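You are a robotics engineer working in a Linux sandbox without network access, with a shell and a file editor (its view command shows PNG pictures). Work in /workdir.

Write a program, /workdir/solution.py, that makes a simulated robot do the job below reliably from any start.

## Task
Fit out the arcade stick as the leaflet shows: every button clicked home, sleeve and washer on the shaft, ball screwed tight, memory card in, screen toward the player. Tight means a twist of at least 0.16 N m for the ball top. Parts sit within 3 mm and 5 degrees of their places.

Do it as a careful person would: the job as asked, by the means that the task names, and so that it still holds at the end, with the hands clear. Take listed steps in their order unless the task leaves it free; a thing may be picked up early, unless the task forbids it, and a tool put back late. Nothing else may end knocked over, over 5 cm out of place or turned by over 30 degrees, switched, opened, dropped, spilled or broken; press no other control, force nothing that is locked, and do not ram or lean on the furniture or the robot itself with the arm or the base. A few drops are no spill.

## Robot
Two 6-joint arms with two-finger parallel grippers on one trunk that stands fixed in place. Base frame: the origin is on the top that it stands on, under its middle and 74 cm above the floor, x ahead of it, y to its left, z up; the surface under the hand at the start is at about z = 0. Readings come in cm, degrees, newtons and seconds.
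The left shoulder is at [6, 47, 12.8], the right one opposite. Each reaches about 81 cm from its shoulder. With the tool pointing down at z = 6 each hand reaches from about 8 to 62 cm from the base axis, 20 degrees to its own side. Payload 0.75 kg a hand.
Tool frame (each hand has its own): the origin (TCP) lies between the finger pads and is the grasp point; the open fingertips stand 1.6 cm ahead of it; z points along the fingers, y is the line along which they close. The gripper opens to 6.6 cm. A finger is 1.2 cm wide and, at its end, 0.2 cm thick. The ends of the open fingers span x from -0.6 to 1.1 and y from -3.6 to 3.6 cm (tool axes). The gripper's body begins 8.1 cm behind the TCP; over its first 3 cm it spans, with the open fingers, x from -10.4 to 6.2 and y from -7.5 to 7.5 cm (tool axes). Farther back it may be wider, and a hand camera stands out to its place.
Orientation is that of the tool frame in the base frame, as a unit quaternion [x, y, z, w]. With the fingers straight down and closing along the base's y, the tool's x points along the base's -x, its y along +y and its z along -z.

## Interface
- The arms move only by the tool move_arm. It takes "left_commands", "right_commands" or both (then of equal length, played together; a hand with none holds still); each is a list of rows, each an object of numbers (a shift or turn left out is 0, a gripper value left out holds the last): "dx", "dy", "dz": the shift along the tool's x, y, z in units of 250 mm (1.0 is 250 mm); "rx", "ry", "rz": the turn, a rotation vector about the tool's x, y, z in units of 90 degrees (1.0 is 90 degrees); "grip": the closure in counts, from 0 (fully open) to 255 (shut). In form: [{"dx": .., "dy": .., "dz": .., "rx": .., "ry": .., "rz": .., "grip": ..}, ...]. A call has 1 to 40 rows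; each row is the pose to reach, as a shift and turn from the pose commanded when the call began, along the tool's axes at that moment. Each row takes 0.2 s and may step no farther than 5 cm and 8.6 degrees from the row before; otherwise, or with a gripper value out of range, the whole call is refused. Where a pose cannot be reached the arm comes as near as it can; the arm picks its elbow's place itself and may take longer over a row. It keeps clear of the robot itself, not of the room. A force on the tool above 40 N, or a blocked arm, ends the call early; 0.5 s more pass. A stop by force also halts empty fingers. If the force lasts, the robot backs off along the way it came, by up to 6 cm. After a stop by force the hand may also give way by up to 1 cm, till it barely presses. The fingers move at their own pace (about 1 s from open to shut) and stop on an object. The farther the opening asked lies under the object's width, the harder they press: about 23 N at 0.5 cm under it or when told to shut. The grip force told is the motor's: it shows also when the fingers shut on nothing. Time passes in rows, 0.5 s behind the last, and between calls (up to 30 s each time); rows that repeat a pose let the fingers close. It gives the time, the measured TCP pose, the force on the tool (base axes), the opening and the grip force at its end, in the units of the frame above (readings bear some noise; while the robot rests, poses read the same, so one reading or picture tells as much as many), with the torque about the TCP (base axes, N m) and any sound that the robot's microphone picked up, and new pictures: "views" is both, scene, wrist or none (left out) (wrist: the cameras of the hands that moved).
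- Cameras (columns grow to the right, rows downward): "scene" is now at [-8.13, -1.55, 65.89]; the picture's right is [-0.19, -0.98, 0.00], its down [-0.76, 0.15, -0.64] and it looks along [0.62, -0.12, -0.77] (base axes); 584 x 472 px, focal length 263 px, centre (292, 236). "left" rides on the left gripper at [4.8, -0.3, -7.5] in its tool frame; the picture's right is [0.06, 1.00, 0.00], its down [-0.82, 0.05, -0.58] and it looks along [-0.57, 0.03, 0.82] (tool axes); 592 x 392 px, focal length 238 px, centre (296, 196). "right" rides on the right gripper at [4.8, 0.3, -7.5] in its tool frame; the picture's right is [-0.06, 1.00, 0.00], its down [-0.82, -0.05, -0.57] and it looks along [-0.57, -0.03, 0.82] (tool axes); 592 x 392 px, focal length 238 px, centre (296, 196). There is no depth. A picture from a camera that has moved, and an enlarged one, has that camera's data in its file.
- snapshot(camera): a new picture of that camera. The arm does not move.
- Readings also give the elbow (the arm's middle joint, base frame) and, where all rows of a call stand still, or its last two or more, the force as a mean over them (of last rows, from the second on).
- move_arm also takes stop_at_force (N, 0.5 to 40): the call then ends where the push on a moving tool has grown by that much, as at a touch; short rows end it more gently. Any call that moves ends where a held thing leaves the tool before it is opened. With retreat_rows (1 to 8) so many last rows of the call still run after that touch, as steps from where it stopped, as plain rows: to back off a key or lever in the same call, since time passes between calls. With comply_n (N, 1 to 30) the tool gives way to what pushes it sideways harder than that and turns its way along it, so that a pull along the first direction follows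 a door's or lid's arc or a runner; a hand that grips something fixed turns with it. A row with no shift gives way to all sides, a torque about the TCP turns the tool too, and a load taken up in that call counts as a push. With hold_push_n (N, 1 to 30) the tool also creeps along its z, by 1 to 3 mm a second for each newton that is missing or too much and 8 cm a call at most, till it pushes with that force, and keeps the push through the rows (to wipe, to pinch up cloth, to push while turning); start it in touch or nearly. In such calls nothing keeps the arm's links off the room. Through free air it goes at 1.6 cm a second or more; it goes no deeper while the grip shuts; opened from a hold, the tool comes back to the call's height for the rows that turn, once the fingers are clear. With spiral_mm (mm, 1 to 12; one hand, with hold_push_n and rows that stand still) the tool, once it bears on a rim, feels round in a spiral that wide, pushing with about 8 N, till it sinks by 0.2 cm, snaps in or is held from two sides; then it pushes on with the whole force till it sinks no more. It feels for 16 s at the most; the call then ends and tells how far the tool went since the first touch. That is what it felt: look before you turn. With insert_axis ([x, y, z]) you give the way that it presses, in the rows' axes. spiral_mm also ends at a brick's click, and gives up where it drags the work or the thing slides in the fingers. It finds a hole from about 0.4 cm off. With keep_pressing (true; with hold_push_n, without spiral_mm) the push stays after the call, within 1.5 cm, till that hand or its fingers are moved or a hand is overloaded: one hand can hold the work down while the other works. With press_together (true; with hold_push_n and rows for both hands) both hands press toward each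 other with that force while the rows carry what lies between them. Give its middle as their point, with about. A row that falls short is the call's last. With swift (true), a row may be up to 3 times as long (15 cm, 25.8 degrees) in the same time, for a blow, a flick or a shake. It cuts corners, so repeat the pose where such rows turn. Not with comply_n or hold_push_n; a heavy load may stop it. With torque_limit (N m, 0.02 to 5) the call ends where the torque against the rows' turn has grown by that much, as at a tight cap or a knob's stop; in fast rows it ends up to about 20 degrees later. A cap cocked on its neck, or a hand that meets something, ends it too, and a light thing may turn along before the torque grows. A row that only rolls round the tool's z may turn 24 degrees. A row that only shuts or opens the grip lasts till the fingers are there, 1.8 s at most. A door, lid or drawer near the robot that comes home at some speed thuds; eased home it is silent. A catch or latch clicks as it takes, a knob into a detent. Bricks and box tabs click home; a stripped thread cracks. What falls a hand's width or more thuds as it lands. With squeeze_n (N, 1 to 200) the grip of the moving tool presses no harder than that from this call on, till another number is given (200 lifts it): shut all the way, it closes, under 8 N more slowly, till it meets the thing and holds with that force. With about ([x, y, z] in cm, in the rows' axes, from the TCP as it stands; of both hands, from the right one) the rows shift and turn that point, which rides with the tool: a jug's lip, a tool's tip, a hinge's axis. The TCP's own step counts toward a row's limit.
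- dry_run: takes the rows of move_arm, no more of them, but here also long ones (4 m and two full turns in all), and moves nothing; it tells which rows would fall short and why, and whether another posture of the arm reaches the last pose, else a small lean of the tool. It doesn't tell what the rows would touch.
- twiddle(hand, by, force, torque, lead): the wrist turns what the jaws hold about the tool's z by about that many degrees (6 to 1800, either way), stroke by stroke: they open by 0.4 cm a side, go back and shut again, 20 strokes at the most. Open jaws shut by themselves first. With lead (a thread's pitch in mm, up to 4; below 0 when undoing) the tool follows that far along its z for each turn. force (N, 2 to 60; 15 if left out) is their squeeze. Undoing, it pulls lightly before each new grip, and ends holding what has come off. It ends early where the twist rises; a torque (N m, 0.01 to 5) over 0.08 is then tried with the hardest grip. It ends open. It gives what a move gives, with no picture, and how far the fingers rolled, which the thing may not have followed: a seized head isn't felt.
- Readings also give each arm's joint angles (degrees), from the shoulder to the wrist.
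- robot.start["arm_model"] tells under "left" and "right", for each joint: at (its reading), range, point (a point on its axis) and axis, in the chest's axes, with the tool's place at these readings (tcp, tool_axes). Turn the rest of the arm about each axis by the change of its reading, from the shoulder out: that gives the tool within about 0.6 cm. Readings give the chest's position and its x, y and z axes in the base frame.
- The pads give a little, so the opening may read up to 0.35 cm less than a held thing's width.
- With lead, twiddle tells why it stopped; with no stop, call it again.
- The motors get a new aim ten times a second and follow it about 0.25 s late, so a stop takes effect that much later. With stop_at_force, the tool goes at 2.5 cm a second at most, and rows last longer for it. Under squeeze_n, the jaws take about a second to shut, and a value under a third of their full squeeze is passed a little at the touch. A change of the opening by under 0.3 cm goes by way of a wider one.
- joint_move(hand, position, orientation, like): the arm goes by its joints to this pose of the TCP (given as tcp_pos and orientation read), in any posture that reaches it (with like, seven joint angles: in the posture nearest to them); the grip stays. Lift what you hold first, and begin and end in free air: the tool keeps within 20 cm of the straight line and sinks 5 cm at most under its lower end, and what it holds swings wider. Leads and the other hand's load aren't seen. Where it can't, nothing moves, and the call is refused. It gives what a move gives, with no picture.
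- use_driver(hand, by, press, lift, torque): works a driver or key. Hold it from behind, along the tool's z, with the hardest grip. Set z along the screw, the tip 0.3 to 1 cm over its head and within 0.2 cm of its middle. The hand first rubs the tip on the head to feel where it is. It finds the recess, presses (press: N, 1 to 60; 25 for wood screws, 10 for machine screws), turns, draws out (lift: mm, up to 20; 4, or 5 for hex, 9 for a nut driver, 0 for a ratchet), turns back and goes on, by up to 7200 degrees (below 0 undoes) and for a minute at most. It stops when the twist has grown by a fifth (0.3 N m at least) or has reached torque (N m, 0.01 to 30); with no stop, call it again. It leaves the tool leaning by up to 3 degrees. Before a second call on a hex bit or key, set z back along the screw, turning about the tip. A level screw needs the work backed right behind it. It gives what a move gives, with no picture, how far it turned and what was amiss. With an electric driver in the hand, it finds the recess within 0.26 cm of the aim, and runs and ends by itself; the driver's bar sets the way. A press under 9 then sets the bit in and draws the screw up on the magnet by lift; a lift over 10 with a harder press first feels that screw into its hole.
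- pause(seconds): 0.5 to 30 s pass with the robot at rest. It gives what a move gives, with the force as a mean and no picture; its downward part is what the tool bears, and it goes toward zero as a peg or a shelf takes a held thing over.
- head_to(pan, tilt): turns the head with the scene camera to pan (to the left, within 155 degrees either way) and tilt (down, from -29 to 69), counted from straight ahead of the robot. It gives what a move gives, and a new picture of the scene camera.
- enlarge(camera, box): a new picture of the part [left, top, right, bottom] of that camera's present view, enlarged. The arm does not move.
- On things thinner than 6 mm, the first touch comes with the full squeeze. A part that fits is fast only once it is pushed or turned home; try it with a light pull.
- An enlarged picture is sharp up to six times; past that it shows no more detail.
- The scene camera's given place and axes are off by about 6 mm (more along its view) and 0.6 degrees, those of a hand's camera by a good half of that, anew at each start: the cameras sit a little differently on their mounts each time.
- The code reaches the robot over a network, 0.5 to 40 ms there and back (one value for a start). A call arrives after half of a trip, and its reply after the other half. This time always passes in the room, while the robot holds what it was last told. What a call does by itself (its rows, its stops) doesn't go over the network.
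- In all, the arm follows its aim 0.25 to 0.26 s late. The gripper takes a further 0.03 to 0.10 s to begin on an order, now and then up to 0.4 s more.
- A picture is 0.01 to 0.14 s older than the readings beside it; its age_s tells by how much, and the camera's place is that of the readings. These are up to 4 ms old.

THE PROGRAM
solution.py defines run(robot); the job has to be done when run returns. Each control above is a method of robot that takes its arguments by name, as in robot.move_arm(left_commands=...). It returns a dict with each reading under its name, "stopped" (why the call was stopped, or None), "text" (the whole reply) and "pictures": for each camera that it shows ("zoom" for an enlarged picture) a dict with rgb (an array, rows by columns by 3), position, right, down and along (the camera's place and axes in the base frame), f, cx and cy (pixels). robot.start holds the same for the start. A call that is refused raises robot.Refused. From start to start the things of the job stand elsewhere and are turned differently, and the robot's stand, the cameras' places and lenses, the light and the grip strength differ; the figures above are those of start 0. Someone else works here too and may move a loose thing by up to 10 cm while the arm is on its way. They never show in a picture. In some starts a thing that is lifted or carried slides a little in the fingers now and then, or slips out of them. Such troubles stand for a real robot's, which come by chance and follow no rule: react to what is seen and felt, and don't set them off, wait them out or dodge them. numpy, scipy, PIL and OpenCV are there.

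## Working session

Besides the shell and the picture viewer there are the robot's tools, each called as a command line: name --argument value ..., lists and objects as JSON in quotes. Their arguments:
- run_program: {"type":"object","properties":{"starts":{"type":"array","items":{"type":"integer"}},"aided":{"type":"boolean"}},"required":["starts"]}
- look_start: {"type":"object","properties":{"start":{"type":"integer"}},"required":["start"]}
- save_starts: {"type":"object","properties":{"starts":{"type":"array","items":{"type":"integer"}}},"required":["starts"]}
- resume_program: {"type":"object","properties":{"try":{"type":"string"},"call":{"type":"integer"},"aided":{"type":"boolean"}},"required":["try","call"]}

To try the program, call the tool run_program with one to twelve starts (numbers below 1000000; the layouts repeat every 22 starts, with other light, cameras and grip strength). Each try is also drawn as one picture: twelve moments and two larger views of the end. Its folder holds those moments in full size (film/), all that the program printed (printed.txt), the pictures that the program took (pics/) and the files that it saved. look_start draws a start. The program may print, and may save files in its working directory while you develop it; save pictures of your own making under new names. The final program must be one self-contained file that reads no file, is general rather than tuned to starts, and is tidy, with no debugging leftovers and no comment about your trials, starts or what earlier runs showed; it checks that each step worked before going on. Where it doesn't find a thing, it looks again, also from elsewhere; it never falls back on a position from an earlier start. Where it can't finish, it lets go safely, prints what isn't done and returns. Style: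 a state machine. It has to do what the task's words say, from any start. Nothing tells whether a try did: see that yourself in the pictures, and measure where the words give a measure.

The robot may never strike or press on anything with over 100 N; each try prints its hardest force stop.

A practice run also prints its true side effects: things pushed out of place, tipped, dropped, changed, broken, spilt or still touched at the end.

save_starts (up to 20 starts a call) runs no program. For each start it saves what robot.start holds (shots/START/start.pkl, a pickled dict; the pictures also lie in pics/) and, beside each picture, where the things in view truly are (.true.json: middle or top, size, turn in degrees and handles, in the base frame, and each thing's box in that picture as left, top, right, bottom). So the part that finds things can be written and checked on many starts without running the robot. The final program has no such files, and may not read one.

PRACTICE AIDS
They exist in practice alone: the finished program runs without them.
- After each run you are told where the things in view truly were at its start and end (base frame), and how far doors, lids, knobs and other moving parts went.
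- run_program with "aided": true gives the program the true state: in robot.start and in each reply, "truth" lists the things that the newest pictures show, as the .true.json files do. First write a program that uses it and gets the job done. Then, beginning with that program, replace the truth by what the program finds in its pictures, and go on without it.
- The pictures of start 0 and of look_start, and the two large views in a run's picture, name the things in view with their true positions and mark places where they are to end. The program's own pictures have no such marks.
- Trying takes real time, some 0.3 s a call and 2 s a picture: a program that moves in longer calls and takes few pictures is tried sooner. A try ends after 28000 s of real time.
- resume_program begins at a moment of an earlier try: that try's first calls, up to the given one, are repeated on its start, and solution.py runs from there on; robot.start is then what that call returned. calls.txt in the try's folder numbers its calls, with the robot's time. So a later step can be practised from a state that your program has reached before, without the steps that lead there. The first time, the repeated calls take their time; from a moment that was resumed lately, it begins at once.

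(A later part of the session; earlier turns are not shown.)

View /tmp/m1.png

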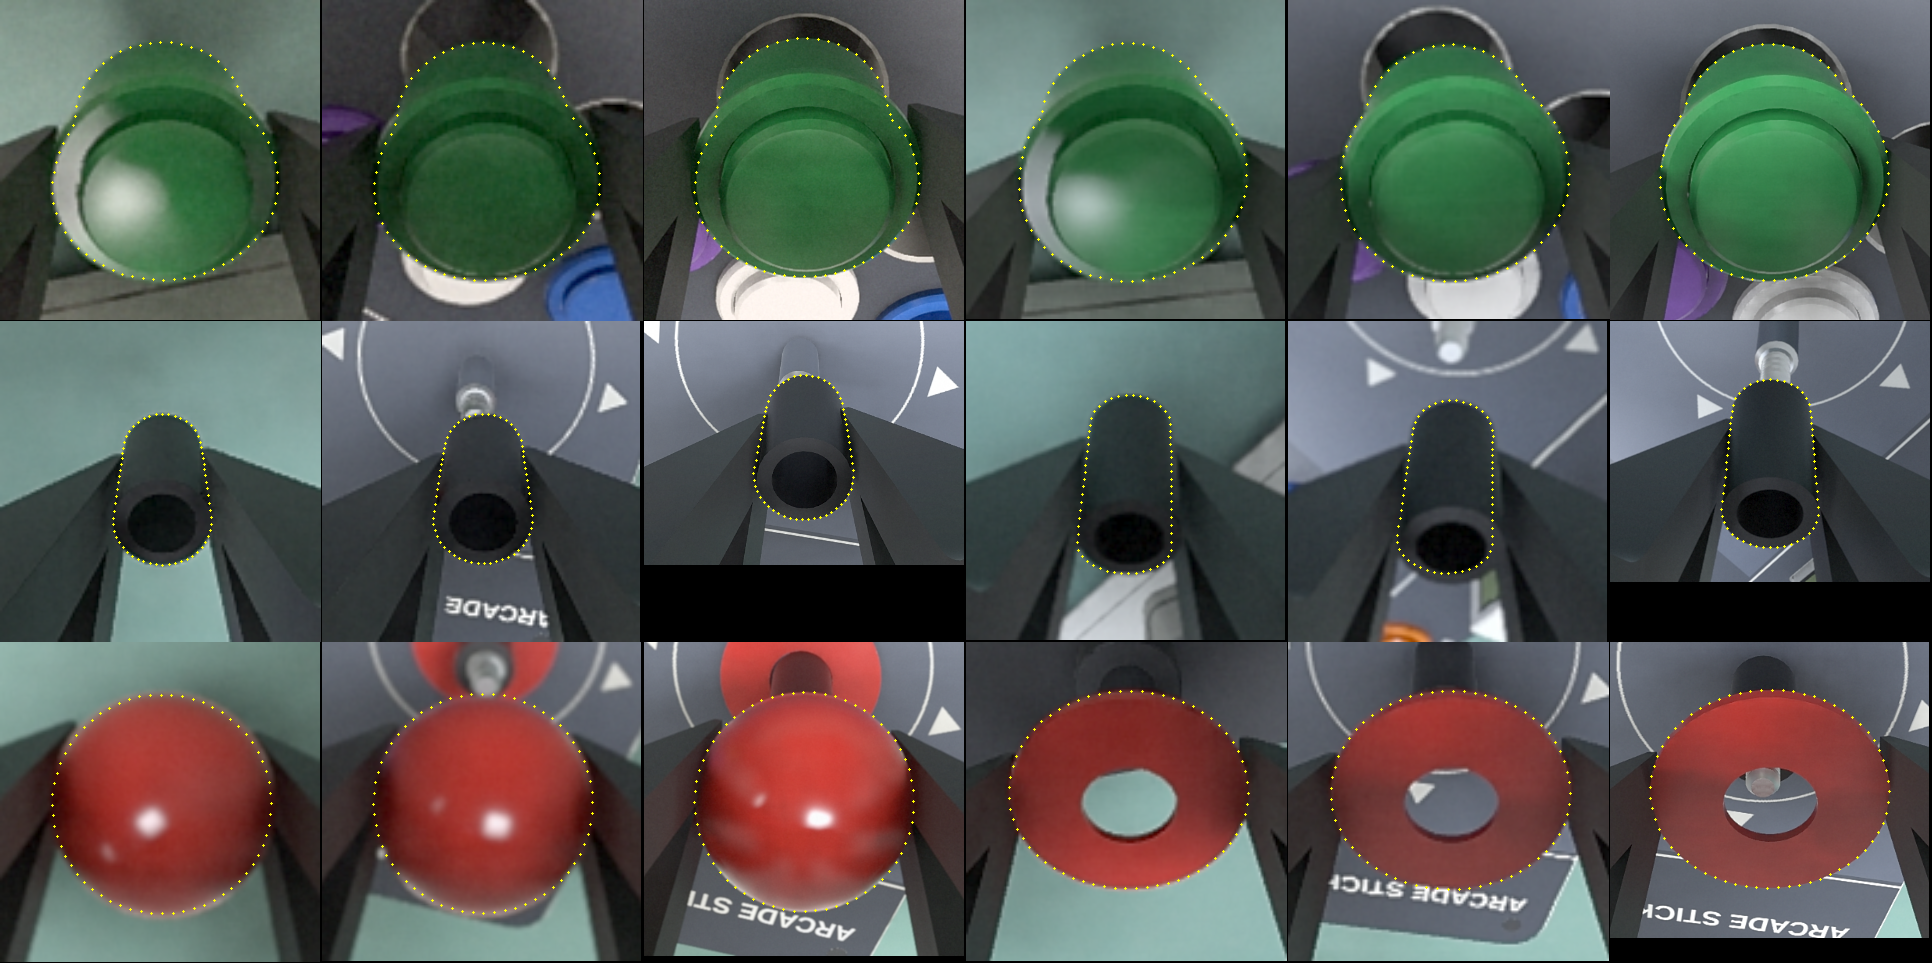

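```bash
cd /workdir && wc -l src/*.py && cat src/10_geom.py
```

```text
  172 src/10_geom.py
  124 src/20_panel.py
  479 src/30_parts.py
  220 src/40_arm.py
  248 src/50_plan.py
  143 src/60_eyes.py
  517 src/70_job.py
 1903 total
"""Fits out the arcade stick in the leaflet's order: buttons, card, sleeve, washer, ball.

Lengths are in cm and angles in degrees; a pose is a 4 x 4 matrix. The scene camera finds the
things, the hand cameras guide each grasp and each insertion, and a state machine (Job) checks
every step before it goes on.
"""
import itertools
from collections import Counter
from dataclasses import dataclass, replace
from enum import Enum, auto
from functools import cached_property

import cv2
import numpy as np
from scipy.optimize import nnls
from scipy.spatial import ConvexHull
from scipy.spatial.transform import Rotation

# ---------------------------------------------------------------- geometry

UP = np.array([0.0, 0.0, 1.0])
norm = np.linalg.norm
inv = np.linalg.inv


def unit(v):
    return v / (norm(v, axis=-1, keepdims=True) + 1e-12)


def shift(x=0.0, y=0.0, z=0.0):
    pose = np.eye(4)
    pose[:3, 3] = x, y, z
    return pose


def turn(axis, angle):
    """The pose that turns about the x, y or z axis."""
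    i, j = {"x": (1, 2), "y": (2, 0), "z": (0, 1)}[axis]
    c, s = np.cos(np.radians(angle)), np.sin(np.radians(angle))
    pose = np.eye(4)
    pose[i, i], pose[i, j], pose[j, i], pose[j, j] = c, -s, s, c
    return pose


def spin(rotvec, pivot=(0.0, 0.0, 0.0)):
    """The pose that turns by a rotation vector about a point."""
    pose = np.eye(4)
    pose[:3, :3] = cv2.Rodrigues(np.radians(np.asarray(rotvec, float)))[0]
    pose[:3, 3] = pivot - pose[:3, :3] @ pivot
    return pose


def rotvec_of(pose):
    return Rotation.from_matrix(pose[:3, :3]).as_rotvec(degrees=True)


def apply(pose, points):
    return np.asarray(points, float) @ pose[:3, :3].T + pose[:3, 3]


def heading(v):
    return np.degrees(np.arctan2(v[1], v[0]))


def angle_between(a, b):
    return np.degrees(np.arctan2(norm(np.cross(a, b)), np.dot(a, b)))


def tilt_of(pose):
    return angle_between(pose[:3, 2], UP)


def swing(a, b):
    """The shortest rotation vector that takes direction a to direction b."""
    return unit(np.cross(a, b)) * angle_between(a, b)


def pointing_down(point, yaw, lean=0.0):
    """A tool pose whose camera looks toward yaw and whose fingers lean that way."""
    return shift(*point) @ turn("z", yaw) @ turn("y", 180 - lean)


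def ring(radius, z, count=48):
    a = np.arange(count) * 2 * np.pi / count
    return np.c_[radius * np.cos(a), radius * np.sin(a), np.full(count, float(z))]


def robust_fit(residuals, spread, scale, start=None, rounds=4):
    """Gauss-Newton with Cauchy weights; each parameter is expected within its spread of zero."""
    spread = np.asarray(spread, float)
    x = np.zeros(len(spread)) if start is None else start
    for _ in range(rounds):
        r = residuals(x)
        slope = np.array([(residuals(x + d) - r) / 1e-3 for d in np.eye(len(x)) * 1e-3])
        weighted = slope / (scale ** 2 + r ** 2)
        x = x - np.linalg.solve(weighted @ slope.T + np.diag(spread ** -2.0),
                                weighted @ r + x / spread ** 2)
    return x


@dataclass
class View:
    """A picture with the pose and lens of the camera that took it."""
    rgb: np.ndarray
    pose: np.ndarray
    focal: float
    centre: np.ndarray

    @staticmethod
    def of(picture):
        u, _, vt = np.linalg.svd(np.array([picture[k] for k in ("right", "down", "along")], float).T)
        pose = shift(*picture["position"])
        pose[:3, :3] = u @ vt
        return View(np.asarray(picture["rgb"], np.float32), pose, picture["f"],
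                    np.array([picture["cx"], picture["cy"]]) - 0.5)

    @property
    def eye(self):
        return self.pose[:3, 3]

    @property
    def size(self):
        return np.array(self.rgb.shape[1::-1])

    def depth(self, points):
        return (points - self.eye) @ self.pose[:3, 2]

    def project(self, points):
        d = (points - self.eye) @ self.pose[:3, :3]
        return self.centre + self.focal * d[..., :2] / np.maximum(d[..., 2:], 0.3)

    def rays(self, pixels):
        d = (np.asarray(pixels, float) - self.centre) / self.focal
        return unit(np.concatenate([d, np.ones_like(d[..., :1])], -1) @ self.pose[:3, :3].T)

    def at_height(self, pixels, z):
        d = self.rays(pixels)
        return self.eye + d * (z - self.eye[2]) / np.minimum(d[..., 2:], -1e-3)

    def shows(self, pixels, margin=0):
        return np.all((pixels >= margin) & (pixels <= self.size - 1 - margin), -1)


def sample(image, pixels):
    """The image's values at a two-dimensional array of pixel positions."""
    pixels = pixels.astype(np.float32)
    return cv2.remap(image, pixels[..., 0], pixels[..., 1], cv2.INTER_LINEAR,
                     borderMode=cv2.BORDER_REPLICATE)


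def across(view, points, tangents):
    """Where points on curves appear, and the curves' unit normals in the picture."""
    pixels = view.project(points)
    t = unit(view.project(points + 0.01 * tangents) - pixels)
    return pixels, np.c_[-t[:, 1], t[:, 0]]


def stitched(whole, tiles):
    """One large view, made of a picture and enlarged parts of it."""
    zoom = tiles[0].focal / whole.focal
    low = np.min([-tile.centre * tiles[0].focal / tile.focal for tile in tiles], 0)
    high = np.max([(tile.size - tile.centre) * tiles[0].focal / tile.focal for tile in tiles], 0)
    grid = np.stack(np.meshgrid(*map(np.arange, low, high - 1)), -1) / (zoom * whole.focal)
    rgb = sample(whole.rgb, whole.centre + grid * whole.focal)
    for tile in tiles:
        pixels = tile.centre + grid * tile.focal
        inside = tile.shows(pixels)
        sharp = sample(tile.rgb, pixels)[inside]
        rgb[inside] = sharp * np.median((rgb[inside][::7] + 1) / (sharp[::7] + 1), 0)
    return View(rgb, whole.pose, zoom * whole.focal, -low)
```

```bash
cd /workdir && cat src/60_eyes.py
```

```text
# ---------------------------------------------------------------- looking

WORK_AREA = np.array([[0, 24, 0], [56, 24, 0], [60, -60, 0], [14, -60, 0], [-2, -38, 0]], float)


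class Eyes:
    """Keeps what is known of the bench up to date from the cameras."""

    def __init__(self, robot, bench):
        self.robot, self.bench = robot, bench

    def enlarged(self, camera, view, low, high):
        box = np.r_[np.maximum(low, 0), np.minimum(high, view.size)].astype(int).tolist()
        return self.robot.enlarge(camera=camera, box=box)["pictures"]["zoom"]

    def scene(self, pan, tilt):
        """A plain and a sharp view of the bench, both set right by the case; None if that is not found."""
        whole = View.of(self.robot.head_to(pan=pan, tilt=tilt)["pictures"]["scene"])
        pixels = whole.project(WORK_AREA).clip(0, whole.size)
        middle, size = (pixels.min(0) + pixels.max(0)) / 2, whole.size * max(np.ptp(pixels, axis=0) / whole.size) / 2
        corners = [middle + size * step for step in itertools.product((-1, 0), repeat=2)]
        sharp = stitched(whole, [View.of(self.enlarged("scene", whole, c - 1, c + size + 2)) for c in corners])
        case = self.bench.marks.find_case(sharp, shift(*WORK_AREA.mean(0)[:2], PANEL_HEIGHT), 22, range(0, 360, 3), 4)
        if case is None:
            return None
        fix = spin(0.6 * swing(case[:3, 2], UP), whole.eye)
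        ray = (fix @ case)[:3, 3] - whole.eye
        fix = shift(*(ray * ((PANEL_HEIGHT - whole.eye[2]) / ray[2] - 1))) @ fix
        self.bench.case, gains = levelled(fix @ case), mat_balance(sharp.rgb)
        return [View(view.rgb * gains, fix @ view.pose, view.focal, view.centre) for view in (whole, sharp)]

    def survey(self, pan, tilt):
        """Finds the case, the leaflet, the holder and the loose parts with the scene camera."""
        bench, views = self.bench, self.scene(pan, tilt)
        if views is None:
            return False
        bench.leaflet = find_leaflet(views[0])
        bench.holder = None
        bench.holder = bench.recognise(views[1], [HOLDER], 0.1).get(HOLDER)
        bench.loose.update(bench.recognise(views[1], bench.unfitted, 0.1))
        return True

    def calibrate(self, arm, shots):
        """Finds an arm's camera mount and joint offsets from (joint readings, picture) pairs over the case.

        Gives the number of pictures that agree with the result."""
        fingers = View.of(shots[0][1])
        fingers.pose, fingers.rgb = arm.given_mount, np.max([shot[1]["rgb"] for shot in shots], 0).astype(np.float32)
        mount = arm.mount = mount_from_fingers(fingers)
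        arm.balance = mat_balance(np.vstack([shot[1]["rgb"] for shot in shots]).astype(np.float32))
        sightings = []
        for q, picture in shots:
            view = arm.view_of(picture)
            case = self.bench.marks.find_case(view, self.bench.case, 11, range(-21, 22, 3), 12)
            if case is not None:
                sightings.append((q, inv(view.pose) @ case))
                if norm((case - self.bench.case)[:2, 3]) > 2.5:
                    self.bench.case = levelled(case)

        def residuals(x):
            case = levelled(self.bench.case) @ shift(*x[9:11]) @ turn("z", x[11])
            errors = [inv(case) @ arm.forward(q + x[:6]) @ shift(*x[12:]) @ spin(x[6:9], UP) @ mount @ seen
                      for q, seen in sightings]
            return np.concatenate([np.r_[error[:3, 3], 0.25 * rotvec_of(error)] for error in errors])

        if len(sightings) < 2:
            return 0
        x = None
        for scale in (0.5, 0.2, 0.1):
            x = robust_fit(residuals, [2, 2.5, 2.5, 7, 7, 7, 0.7, 0.7, 0.7, 1.5, 1.5, 2, 1, 1], scale, x)
        arm.offsets, arm.mount = x[:6], spin(x[6:9], UP) @ mount
        note('calib', arm.side, x, 'mount', mount[:3, 3], 'res', np.abs(residuals(x)).reshape(-1, 6).max(1))  #dev
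        return int((np.abs(residuals(x)).reshape(-1, 6).max(1) < 0.25).sum())

    def hand_view(self, arm):
        view = arm.view_of(self.robot.snapshot(camera=arm.side)["pictures"][arm.side])
        view.rgb *= arm.balance
        return view

    def close_up(self, arm, view, points):
        """An enlarged view of some points with a margin around them."""
        pixels = view.project(points)
        half = view.size * min(0.5, max(1 / 10, *(0.5 * np.ptp(pixels, axis=0) + 22) / view.size))
        middle = np.clip((pixels.min(0) + pixels.max(0)) / 2, half, view.size - half)
        zoom = arm.view_of(self.enlarged(arm.side, view, middle - half, middle + half))
        zoom.rgb *= arm.balance
        return zoom

    def update_case(self, view):
        """Measures the case's pose anew; False if it is not seen about where it was."""
        case = self.bench.marks.find_case(view, self.bench.case, 3, range(-6, 7, 3), 4)
        if case is None or norm((case - self.bench.case)[:3, 3]) > 3:
            note("case lost", case is None)  #dev
            return False
        self.bench.case = case
        return True

    def update_parts(self, arm, view, near, held=None):
        """Recognises the loose parts around a point in a hand camera's view, past the pieces that are held.

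        Gives, for each part found, the share of its outline that agrees."""
        bench, screened, shares = self.bench, finger_mask(arm, view) | silhouette(view, held or [], 6), {}
        for part, pose in bench.recognise(view, bench.unfitted[held is not None:], 0.3, screened, near).items():
            pose, share = refine_lying(view, part, pose, 0.2)
            if share > 0.45:
                bench.loose[part], shares[part] = turned_like(part, pose, bench.loose.get(part, pose)), share
        return shares

    def locate(self, arm, view, part, wide):
        """Updates a loose part's pose, widely or closely; False if the view does not show the part."""
        pose, share = refine_lying(view, part, self.bench.loose[part], 0.7 if wide else 0.2)
        rival = self.update_parts(arm, view, pose[:3, 3]).get(part, 0) if wide else 0
        note("locate", wide, round(rival, 2), round(share, 2), P(pose), tru(arm, part))  #dev
        if share > max(rival + 0.05, 0.55 if wide else 0.4):
            self.bench.loose[part] = pose
            return True
        return rival > 0

    def held(self, arm, view, part, hold):
        """The pose of a part in the fingers (tool frame), and the share of its outline that agrees."""
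        view = View(view.rgb, arm.mount, view.focal, view.centre)
        spread = np.array([0.35, 0.06, 0.35, *([0.01] * 3 if part is BALL else [1, 5, 1])])
        fit = refine(view, part, hold, spread)
        return fit if fit[1] > 0.65 else max(fit, refine(view, part, hold, 2.2 * spread), key=lambda option: option[1])

    def over_seat(self, view, part, height, leeway):
        """How high a part, expected at about that height, stands over its seat; None if it is not seen there."""
        hidden = max(0, -part.seat[2] - height)
        shown = replace(part, pieces=tuple(np.maximum(piece, [-9, -9, hidden]) for piece in part.pieces))
        pose, share = refine(view, shown, self.bench.seat(part) @ shift(z=height), [0.04, 0.04, leeway, 0.5, 0.5, 0.5])
        note("over_seat", P(inv(self.bench.seat(part)) @ pose), round(share, 2))  #dev
        return (inv(self.bench.seat(part)) @ pose)[2, 3] if share > (0.5 if part in (CARD, SLEEVE) else 0.62) else None


def finger_mask(arm, view):
    """Which pixels of a hand camera's view the fingers cover."""
    points = finger_points(arm.opening)
    fingers = [points[s * points[:, 1] > 0] for s in (-1, 1)]
    return silhouette(View(view.rgb, arm.mount, view.focal, view.centre), fingers, int(view.focal / 100))
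```

```bash
cd /workdir && cat src/70_job.py
```

```text
# ---------------------------------------------------------------- the job

PARKING = {"left": pointing_down((30, 44, 26), 0), "right": pointing_down((30, -47, 26), 0)}
HEAD_POSES = ((-20, 58), (-8, 54), (-32, 62))
# Heights of a part's foot over the panel: clear of its seat, at the seat's mouth, surely in it, and when let go.
INSERTIONS = {"button": (0, 0, -0.15, -0.9), "card": (0, 0, -0.15, -3.3), "sleeve": (SHAFT_TOP, 2.7, 2.48, 0.3),
              "washer": (SHAFT_TOP, 2.6, 2.22, 0.8), "ball": (SHAFT_TOP, SHAFT_TOP, 3.38, 3.38)}
LIGHT_SQUEEZE, FULL_SQUEEZE = 8, 200
AROUND_BALL = 2 * BALL_RADIUS + 1.2
TIGHT = 0.3  # N m as the wrist reads it, which includes its own friction


class State(Enum):
    PREPARE = auto()
    SURVEY = auto()
    SEARCH = auto()
    CHOOSE = auto()
    CALIBRATE = auto()
    EXAMINE = auto()
    GRASP = auto()
    PUT_DOWN = auto()
    CARRY = auto()
    INSERT = auto()
    PRESS = auto()
    THREAD = auto()
    SCREW = auto()
    TIGHTEN = auto()
    CHECK = auto()
    RECOVER = auto()
    FINISH = auto()
    DONE = auto()


# How often a state may come round for one part before the job is given up.
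PATIENCE = {state: 20 for state in State} | {State.CHOOSE: 80, State.SEARCH: 40, State.INSERT: 30}


class Job:
    """The state machine. The method named after a state does that step and returns the next state."""

    def __init__(self, robot):
        self.robot, self.bench = robot, Bench()
        self.eyes = Eyes(robot, self.bench)
        self.arms = Arm(robot, "left"), Arm(robot, "right")
        self.arm = self.arms[1]
        self.part = STEPS[0]
        self.plan = None  # where the tool is going
        self.hold = None  # the pose of the part in the tool's frame, while it is held
        self.examined = False  # whether it is known which way the loose part faces
        self.misfits = 0  # how often it was laid down again because it would not go in
        self.losses = 0  # how often it was not where it was thought to be
        self.last_seen = None  # where it was last, once it has been taken or lost
        self.threaded = False
        self.visits = Counter()

    def run(self):
        state = State.PREPARE
        while state is not State.DONE:
            self.visits[state] += 1
            if self.visits[state] > PATIENCE[state]:
                print(f"{self.part.name}: no progress in {state.name}")
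                state = State.DONE if state is State.FINISH else State.FINISH
                continue
            note("==", state.name, self.part.name, self.arm.side, self.arm.reply["clock"])  #dev
            checkpoint(self, state)  #dev
            try:
                state = getattr(self, state.name.lower())()
            except (Blocked, self.robot.Refused) as trouble:
                print(f"{self.part.name}: {state.name} was cut short ({trouble})")
                note("!! blocked", trouble)  #dev
                state = State.FINISH if state is State.FINISH else State.RECOVER
        left = ", ".join(part.name for part in self.bench.unfitted)
        print(f"Not done: {left}" if left else "The arcade stick is fitted out.")

    # ---- finding the next part

    def prepare(self):
        for arm in self.arms:
            arm.jump(PARKING[arm.side])
        return State.SURVEY

    def survey(self):
        self.park()
        found = self.eyes.survey(*HEAD_POSES[(self.visits[State.SURVEY] - 1) % len(HEAD_POSES)])
        note("survey", found, {p.name[:6]: P(T)[:3].round(1).tolist() for p, T in self.bench.loose.items()})  #dev
        return State.CHOOSE if found else State.SURVEY

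    def search(self):
        """Looks at one more of the places that the scene camera sees badly, nearest to the part's last place first."""
        around_case = [(0, 13), (-9, 13), (9, 13), (-18, 0), (18, 0), (-7, 0), (7, 0), (-7, -13), (7, -13)]
        places = [*(apply(self.bench.case, [*place, 0])[:2] for place in around_case),
                  *itertools.product((48, 30, 14), (-52, -35, -17, 0, 17)), (2, -28), (2, 20)]
        if self.last_seen is not None:
            places = sorted([self.last_seen[:2], *places], key=lambda place: norm(place - self.last_seen[:2]))
        place = np.array([*places[(self.visits[State.SEARCH] - 1) % len(places)], PANEL_HEIGHT])
        plan = self.best(plan for arm in self.arms for plan in viewpoints(self.bench, arm, place))
        if plan is None:
            return State.SEARCH
        if not self.employ(plan.arm):
            self.visits[State.SEARCH] -= 1
            return State.CALIBRATE
        self.travel(plan.tool, FULL_OPENING)
        self.eyes.update_parts(self.arm, self.eyes.hand_view(self.arm), place)
        return State.CHOOSE if self.visits[State.SEARCH] % 10 or self.part in self.bench.loose else State.SURVEY

    def choose(self):
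        """Picks the arm and the grasp: one that can fit the part, or else one that can lay it down better."""
        bench, part = self.bench, self.part
        if part not in bench.loose:
            return State.SEARCH if self.visits[State.SURVEY] else State.SURVEY
        if part in (CARD, BALL) and not self.examined:
            return State.EXAMINE
        poses = [bench.loose[part]]
        if part is SLEEVE and tilt_of(poses[0]) > 60:
            poses.append(twin(part, poses[0]))
        plans = [plan for arm in self.arms for pose in poses for plan in grasps(bench, arm, part, pose)]
        spots, weighed, least, self.plan = free_spots(bench, part), set(), np.inf, None
        for plan in sorted(plans, key=self.price):
            manner = (plan.arm, *plan.hold[:3, 0 if part is CARD else 2:3].round(1).flat)
            if self.price(plan) < least and manner not in weighed:
                weighed.add(manner)
                cost = self.price(plan) + self.onward(plan, plan.hold, spots, least - self.price(plan))[0]
                if cost < least:
                    least, self.plan = cost, plan
        if self.plan is None:
            return self.lose()
        bench.loose[part] = self.plan.pose
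        note("choose", round(least, 1), self.plan.arm.side, round(self.plan.cost, 1), P(self.plan.tool))  #dev
        return State.GRASP if self.employ(self.plan.arm) else State.CALIBRATE

    def calibrate(self):
        arm, shots = self.arm, []
        over = self.bench.case[:3, 3] + 11 * UP
        spread = 55 if norm(over - arm.shoulder) < 58 else 40
        for yaw in arm.bearing(over) + np.array([-spread, 0, spread]) * (1.2 - 0.2 * self.visits[State.CALIBRATE]):
            self.travel(within_reach(arm, pointing_down(over, yaw) @ shift(5), 57), FULL_OPENING)
            shots.append((arm.q, self.robot.snapshot(camera=arm.side)["pictures"][arm.side]))
        agreeing = self.eyes.calibrate(arm, shots)
        arm.calibrated = agreeing >= (3 if self.visits[State.CALIBRATE] < 3 else 2)
        return State.CHOOSE if agreeing else State.SURVEY

    def examine(self):
        """Finds out which way the card's screen or the ball's hole faces; from all sides, once it has been moved."""
        bench, part, pose = self.bench, self.part, self.bench.loose[self.part]
        point = apply(pose, 4.5 * UP) if part is CARD else part.middle(pose)
        sides = [-pose[:3, 1], pose[:3, 1]] if part is CARD else [UP]
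        if self.last_seen is None:
            looks = [sides]
        else:
            looks = [[side] for side in (*sides, *(ring(0.87, 0.5, 4) if part is BALL else ())) if side[2] > -0.5]
        for look in looks:
            plan = self.best(plan for arm in self.arms for side in look for plan in viewpoints(bench, arm, point, side))
            if plan is None:
                return self.lose()
            if not self.employ(plan.arm):
                self.examined = False
                return State.CALIBRATE
            self.travel(plan.tool, FULL_OPENING)
            view = self.eyes.hand_view(self.arm)
            if not self.eyes.locate(self.arm, view, part, wide=True):
                continue
            if norm(part.middle(bench.loose[part]) - part.middle(pose)) > 3:
                return State.EXAMINE
            view = self.eyes.close_up(self.arm, view, apply(bench.loose[part], part.corners))
            shown, bench.loose[part] = (with_screen if part is CARD else with_hole)(view, bench.loose[part])
            note("examined", shown, round(heading(bench.loose[part][:, 0])), bench.loose[part][:3, 2], tru(self.arm, part))  #dev
            self.examined = True
            if shown:
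                return State.CHOOSE
        if part is BALL and self.misfits > 1:  # its hole lies aslant underneath: turning it over will show that
            bench.loose[part], self.misfits = twin(part, bench.loose[part]), 0
        return State.CHOOSE if self.examined else self.lose()

    # ---- taking it

    def grasp(self):
        bench, arm, part, plan = self.bench, self.arm, self.part, self.plan
        self.travel(within_reach(arm, shift(z=3) @ plan.tool @ shift(z=-3)), FULL_OPENING)
        for height in (2.2, 0.4):
            if not self.eyes.locate(arm, self.eyes.hand_view(arm), part, wide=height > 1):
                return self.lose()
            if norm(part.middle(bench.loose[part]) - part.middle(plan.pose)) > 2.5:
                self.examined = False
                return State.CHOOSE
            plan = cheapest(replace(option, cost=option.cost + change / 5)
                            for option in grasps(bench, arm, part, bench.loose[part])
                            if (change := norm(rotvec_of(inv(plan.tool) @ option.tool))) < 20)
            if plan is None:
                return State.CHOOSE
            arm.glide(shift(z=height) @ plan.tool, opening=plan.opening)
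        arm.aim(np.zeros(3), plan.tool[:3, 3], 0.08)
        arm.lower(np.zeros(3), plan.tool[2, 3])
        arm.grip(0, squeeze_n=FULL_SQUEEZE)
        hold = inv(arm.pose) @ plan.pose
        note("gripped", P(arm.pose) - P(plan.tool), arm.opening, round(width_in(part, hold), 2), "hold", P(hold))  #dev
        if abs(arm.opening + 0.15 - width_in(part, hold)) > 0.55:
            self.let_go(plan.opening)
            return State.CHOOSE
        self.hold, self.last_seen = hold, bench.loose.pop(part)[:3, 3]
        arm.glide(shift(z=3) @ plan.tool)
        return self.next_with_part() if self.check_hold(self.eyes.hand_view(arm)) else State.RECOVER

    def put_down(self):
        bench, arm, part = self.bench, self.arm, self.part
        plan = placing(bench, arm, part, self.hold, free_spots(bench, part))
        if plan is None:
            raise Blocked("no place to lay it down")
        self.travel(shift(z=3) @ plan.tool)
        view = self.eyes.hand_view(arm)
        if not self.check_hold(view):
            return State.RECOVER
        self.eyes.update_parts(arm, view, plan.pose[:3, 3], pieces_at(part, arm.pose @ self.hold))
        if solids_on(bench).clearance(apply(plan.pose, part.corners)) < 0.5:
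            return State.PUT_DOWN
        goal = plan.pose @ inv(self.hold)
        arm.glide(shift(z=0.6) @ goal)
        self.descend(shift(z=-0.8) @ goal, 0.3)
        bench.loose[part], self.examined = arm.pose @ self.hold, False
        note("put", P(bench.loose[part]), bench.loose[part][:3, 2])  #dev
        self.let_go(plan.opening)
        return State.CHOOSE

    # ---- fitting it

    def carry(self):
        self.plan = cheapest(fittings(self.bench, self.arm, self.part, self.hold))
        if self.plan is None:
            return State.PUT_DOWN
        note("carry", round(self.plan.cost, 1), P(self.plan.tool), self.arm.joints(self.plan.tool))  #dev
        self.travel(within_reach(self.arm, self.tool_at(INSERTIONS[self.part.kind][0] + 2.2)))
        return self.look_at_work(close=False) or State.INSERT

    def insert(self):
        """One try at bringing the held part into or onto its seat."""
        arm, part = self.arm, self.part
        clear, mouth, entered, free = INSERTIONS[part.kind]
        arm.glide(self.tool_at(clear + 0.6))
        if (detour := self.look_at_work(close=True)):
            return detour
        if clear > mouth or norm((self.tool_at(mouth + 0.55) - arm.pose)[:3] * [4, 4, 4, 1]) > 0.3:
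            arm.glide(self.tool_at(mouth + 0.55), 0.3)
        foot = self.hold[:3, 3]
        arm.aim(foot, apply(self.tool_at(mouth), foot), 0.07 if part.kind == "button" else 0.05)
        note("aimed", self.at())  #dev
        arm.lower(foot, apply(self.tool_at(entered - 0.25), foot)[2])
        note("lowered", self.at(), arm.force, tru(arm, part))  #dev
        for _ in range(3):
            if self.foot_over_seat()[2] > entered:
                arm.sweep(self.tool_at(self.foot_over_seat()[2]))
                arm.glide(self.tool_at(entered - 0.2), 0.3)
                note("swept", self.at(), arm.force, tru(arm, part))  #dev
        if self.foot_over_seat()[2] > entered + 0.08:
            return self.try_again()
        if part is BALL:
            return State.THREAD
        down = self.descend(self.tool_at(max(free, (inv(self.bench.case) @ self.plan.pose)[2, 3])), 0.5)
        if not down and (part is CARD or self.foot_over_seat()[2] > mouth - 0.6):
            return self.try_again()
        seen = self.eyes.update_case(self.eyes.hand_view(arm))
        note("in", seen, self.at(), arm.force, tru(arm, part))  #dev
        if seen and norm(self.foot_over_seat()[:2]) > 0.8:
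            return State.RECOVER
        self.let_go(self.plan.opening)
        self.bench.cover(part)
        return State.PRESS if part.kind in ("button", "card") else State.CHECK

    def press(self):
        """Pushes a button till it clicks, or the card till it bottoms."""
        arm, part = self.arm, self.part
        tool = cheapest(pressings(self.bench, arm, part)).tool
        arm.glide(shift(z=3) @ tool, 2, opening=FULL_OPENING)
        view, seat = self.eyes.hand_view(arm), self.bench.seat(part)
        if not self.eyes.update_case(view) or self.eyes.over_seat(view, part, 0.4, 0.5) is None:
            return State.CHECK
        tool = shift(*(self.bench.seat(part) - seat)[:3, 3]) @ tool
        arm.glide(shift(z=2.2) @ tool, opening=0)
        arm.sounds = ""
        arm.glide(shift(z=0.3) @ tool, 0.5)
        step = arm.joints(shift(z=-0.25) @ tool) - arm.joints(tool)
        for _ in range(16):
            note("press", (arm.pose - tool)[:3, 3], arm.force, arm.sounds)  #dev
            if arm.force[2] > (10 if part is CARD or "snap" in arm.sounds else 28):
                break
            arm.play([arm.command + step * (2 if arm.force[2] < 3 else 1)])
        home = part is CARD or "snap" in arm.sounds or self.visits[State.PRESS] > 2
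        arm.glide(shift(z=3) @ tool)
        return State.CHECK if home else State.PRESS

    def thread(self):
        """Gives the ball its first turn, pressed lightly onto the stud, and looks whether it sits on it."""
        arm = self.arm
        start = shift(z=-0.2) @ arm.pose
        arm.follow([arm.joints(start @ spin([0, 0, angle], self.hold[:3, 3]))
                    for angle in np.linspace(0, FIRST_STROKE, 17)], opening=0, squeeze_n=LIGHT_SQUEEZE)
        view = self.eyes.hand_view(arm)
        self.eyes.update_case(view)
        if not self.check_hold(view):
            return State.RECOVER
        note("first stroke", self.at(), arm.force, tru(arm, BALL))  #dev
        self.threaded = self.foot_over_seat()[2] < SHAFT_TOP - 0.1 and norm(self.foot_over_seat()[:2]) < 0.4
        if self.threaded:
            self.hold = None
            return State.SCREW
        arm.grip(0, squeeze_n=FULL_SQUEEZE)
        return State.CARRY

    def screw(self):
        """One stroke of the wrist, with a grip so light that the pads slide once the ball is down."""
        arm, height = self.arm, self.regrip_ball(-150, LIGHT_SQUEEZE)
        if height is None:
            return State.CHECK
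        if height > 0.5:
            arm.lower(np.zeros(3), arm.pose[2, 3] - 0.15)
        arm.roll(300)
        note("stroke", arm.twist, arm.force, tru(arm, BALL))  #dev
        return State.TIGHTEN if height < 0.08 or arm.twist > 0.13 or self.visits[State.SCREW] > 9 else State.SCREW

    def tighten(self):
        """Turns the ball by small steps with the full grip till the twist is there."""
        if self.regrip_ball(-30, FULL_SQUEEZE) is None:
            return State.CHECK
        twists = []
        while len(twists) < 16 and np.sum(np.array(twists) > TIGHT) < 3:
            self.arm.roll(2.5)
            twists.append(self.arm.twist)
        note("twists", np.array(twists), self.arm.sounds, tru(self.arm, BALL))  #dev
        if sorted(twists)[-3] < 0.8 * TIGHT:
            return State.SCREW
        self.let_go(AROUND_BALL)
        return State.CHECK

    def check(self):
        """Looks whether the part sits in its place, and goes on to the next one."""
        bench, arm, part = self.bench, self.arm, self.part
        if self.visits[State.CHECK] % 2:
            arm.grip(FULL_OPENING)
        elif (plan := cheapest(viewpoints(bench, arm, apply(bench.case, [*part.seat[:2], 0])))):
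            self.travel(plan.tool)
        view = self.eyes.hand_view(arm)
        height = self.eyes.over_seat(view, part, 0, 0.3) if self.eyes.update_case(view) else None
        note("check", height, tru(arm, part))  #dev
        if height is not None and height < (0.3 if part is CARD else 0.22):
            bench.fitted.append(part)
            if not bench.unfitted:
                return State.FINISH
            self.part, self.examined, self.last_seen = bench.unfitted[0], False, None
            self.misfits = self.losses = 0
            self.visits.clear()
            return State.CHOOSE
        if self.visits[State.CHECK] % 2:
            return State.CHECK
        if height is not None and part.kind in ("button", "card") and self.visits[State.CHECK] % 6:
            return State.PRESS
        self.last_seen, self.threaded = bench.seat(part)[:3, 3], False
        return self.lose()

    # ---- when things go wrong, and the end

    def recover(self):
        """Gets clear after a move was cut short or the part has left the fingers."""
        arm, seat = self.arm, self.bench.seat(self.part)
        if self.threaded:
            return State.SCREW
        here = arm.pose
        arm.jump(within_reach(arm, shift(z=4.5 if here[2, 3] < 20 else 1) @ here))
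        if self.hold is not None:
            if self.check_hold(self.eyes.hand_view(arm)):
                return self.next_with_part()
            self.hold, self.last_seen = None, here[:3, 3]
        if self.part not in self.bench.loose and norm((here - seat)[:2, 3]) < 3:
            self.bench.cover(self.part)
            return State.CHECK
        return self.lose()

    def finish(self):
        if self.hold is not None and self.visits[State.FINISH] < 4:
            self.put_down()
            return State.FINISH
        if self.threaded and self.arm.opening < 2 * BALL_RADIUS + 0.5:
            self.let_go(AROUND_BALL)
        self.park()
        return State.DONE

    # ---- what the states share

    def price(self, plan):
        return plan.cost + (plan.arm is not self.arm) + (plan.arm.side == "left") * (2 - plan.arm.calibrated)

    def best(self, plans):
        return min(plans, key=self.price, default=None)

    def onward(self, grasp, hold, spots, bound=np.inf):
        """The cost of the best thing to do with the part after a grasp, and the state that does it.

        The card and the ball are fitted only after they have been examined standing upright."""
        bench, part, options = self.bench, self.part, [(np.inf, State.PUT_DOWN)]
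        if part not in (CARD, BALL) or tilt_of(grasp.pose) < 10:
            options += [(plan.cost, State.CARRY) for plan in fittings(bench, grasp.arm, part, hold)]
        if min(bound, *(cost for cost, _ in options)) > 5 and (plan := placing(bench, grasp.arm, part, hold, spots)):
            options.append((plan.cost + 5, State.PUT_DOWN))
        return min(options, key=lambda option: option[0])

    def next_with_part(self):
        return self.onward(self.plan, self.hold, free_spots(self.bench, self.part))[1]

    def try_again(self):
        """Another try at inserting, or after several a new grasp."""
        if self.visits[State.INSERT] % 3:
            return State.INSERT
        self.misfits += 1
        return State.PUT_DOWN

    def lose(self):
        """Forgets where the part is, so that it is looked for anew: mostly by the scene camera first."""
        if self.part in self.bench.loose:
            self.last_seen = self.bench.loose.pop(self.part)[:3, 3]
        self.bench.cover()
        self.hold, self.examined, self.losses = None, False, self.losses + 1
        return State.SURVEY if self.losses % 3 else State.SEARCH

    def employ(self, arm):
        """Makes an arm the working one, with the other out of the way; False if it is yet to be calibrated."""
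        if arm is not self.arm:
            self.park()
            self.arm = arm
        return arm.calibrated

    def park(self):
        parking = PARKING[self.arm.side]
        if norm((self.arm.pose - parking)[:3, 3]) > 3:
            self.travel(shift(z=-4) @ parking, FULL_OPENING if self.hold is None else None)
            self.arm.jump(parking)

    def travel(self, goal, opening=None):
        points = [finger_points(max(self.arm.opening, opening or 0)), HAND_BODY]
        if self.hold is not None:
            points.append(apply(self.hold, self.part.corners[::1 + len(self.part.corners) // 60]))
        path = route(self.bench, self.arm, goal, np.vstack(points), 7.5 if self.hold is None else 4)
        path = maybe_drop(self, path)  #dev
        self.arm.follow(path, opening=opening)

    def descend(self, goal, step):
        """Goes straight down to a pose in short steps; False if something bears the tool before."""
        drop = self.arm.pose[2, 3] - goal[2, 3]
        for height in np.linspace(drop, 0, int(np.ceil(drop / step)) + 1)[1:] if drop > 0.1 else ():
            self.arm.glide(shift(*height * self.bench.case[:3, 2]) @ goal, 0.3)
            note("  down", round(height, 2), round(self.arm.pose[2, 3] - goal[2, 3] - height, 2), self.arm.force)  #dev
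            if self.arm.pose[2, 3] - goal[2, 3] - height > 0.35:
                return False
        return True

    def let_go(self, opening):
        self.arm.grip(opening)
        self.hold = None
        self.arm.glide(within_reach(self.arm, shift(z=3.5) @ self.arm.pose, 60))

    def regrip_ball(self, roll, squeeze):
        """Lets go of the ball on its stud, turns the wrist to that angle and grips anew.

        Gives how far the ball has yet to go down, or None if it is not there."""
        arm = self.arm
        arm.grip(AROUND_BALL)
        arm.roll(roll - arm.command[5])
        note("free twist", arm.twist)  #dev
        view = self.eyes.hand_view(arm)
        height = self.eyes.over_seat(view, BALL, 0.3, 0.3) if self.eyes.update_case(view) else None
        if height is None:
            self.let_go(AROUND_BALL)
            return None
        goal = pinch(BALL, self.bench.seat(BALL) @ shift(z=height), heading(-arm.pose[:, 0]), 0)
        if norm((goal - arm.pose)[:2, 3]) > 0.5:
            self.travel(shift(z=3.5) @ goal)
        if norm((goal - arm.pose)[:3, 3] * [1, 1, 0.4]) > 0.12:
            arm.glide(goal)
        arm.grip(0, squeeze_n=squeeze)
        return height

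    def tool_at(self, height):
        """The tool pose that brings the held part's foot to that height over the panel, in line with its seat."""
        yaw = 0 if self.part is CARD else heading((inv(self.bench.case) @ self.plan.pose)[:, 0])
        return self.bench.case @ shift(*self.part.seat[:2], height) @ turn("z", yaw) @ inv(self.hold)

    def foot_over_seat(self):
        """Where the held part's foot is: beside its seat's axis, and over the panel."""
        return (inv(self.bench.case @ shift(*self.part.seat[:2])) @ self.arm.pose @ self.hold)[:3, 3]

    def check_hold(self, view):
        """Measures how the part lies in the fingers; False if it has left them."""
        if self.arm.opening < 0.8:
            return False
        hold, share = self.eyes.held(self.arm, view, self.part, self.hold)
        note("held", P(hold), round(share, 2), self.arm.opening); keep_held(self.arm, hold, self.part)  #dev
        if share > 0.4:
            self.hold = hold
        return True

    def look_at_work(self, close):
        """Measures the case and the held part anew; gives the state to go to if the way down is not free."""
        arm, seat = self.arm, self.bench.seat(self.part)
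        view = self.eyes.hand_view(arm)
        if not self.eyes.update_case(view):
            self.park()
            self.eyes.scene(*HEAD_POSES[0])
            return State.CARRY
        if close:
            view = self.eyes.close_up(arm, view, apply(arm.pose @ self.hold, self.part.corners))
        if not self.check_hold(view):
            return State.RECOVER
        if norm((self.bench.seat(self.part) - seat)[:3, 3]) > 1.5 or posture_cost(arm, self.tool_at(self.part.seat[2])) == np.inf:
            return State.CARRY
        return None
    def at(self): return P(inv(self.bench.case @ shift(*self.part.seat[:2])) @ self.arm.pose @ self.hold)  #dev


def run(robot):
    robot = Log(robot)  #dev
    Job(robot).run()
```

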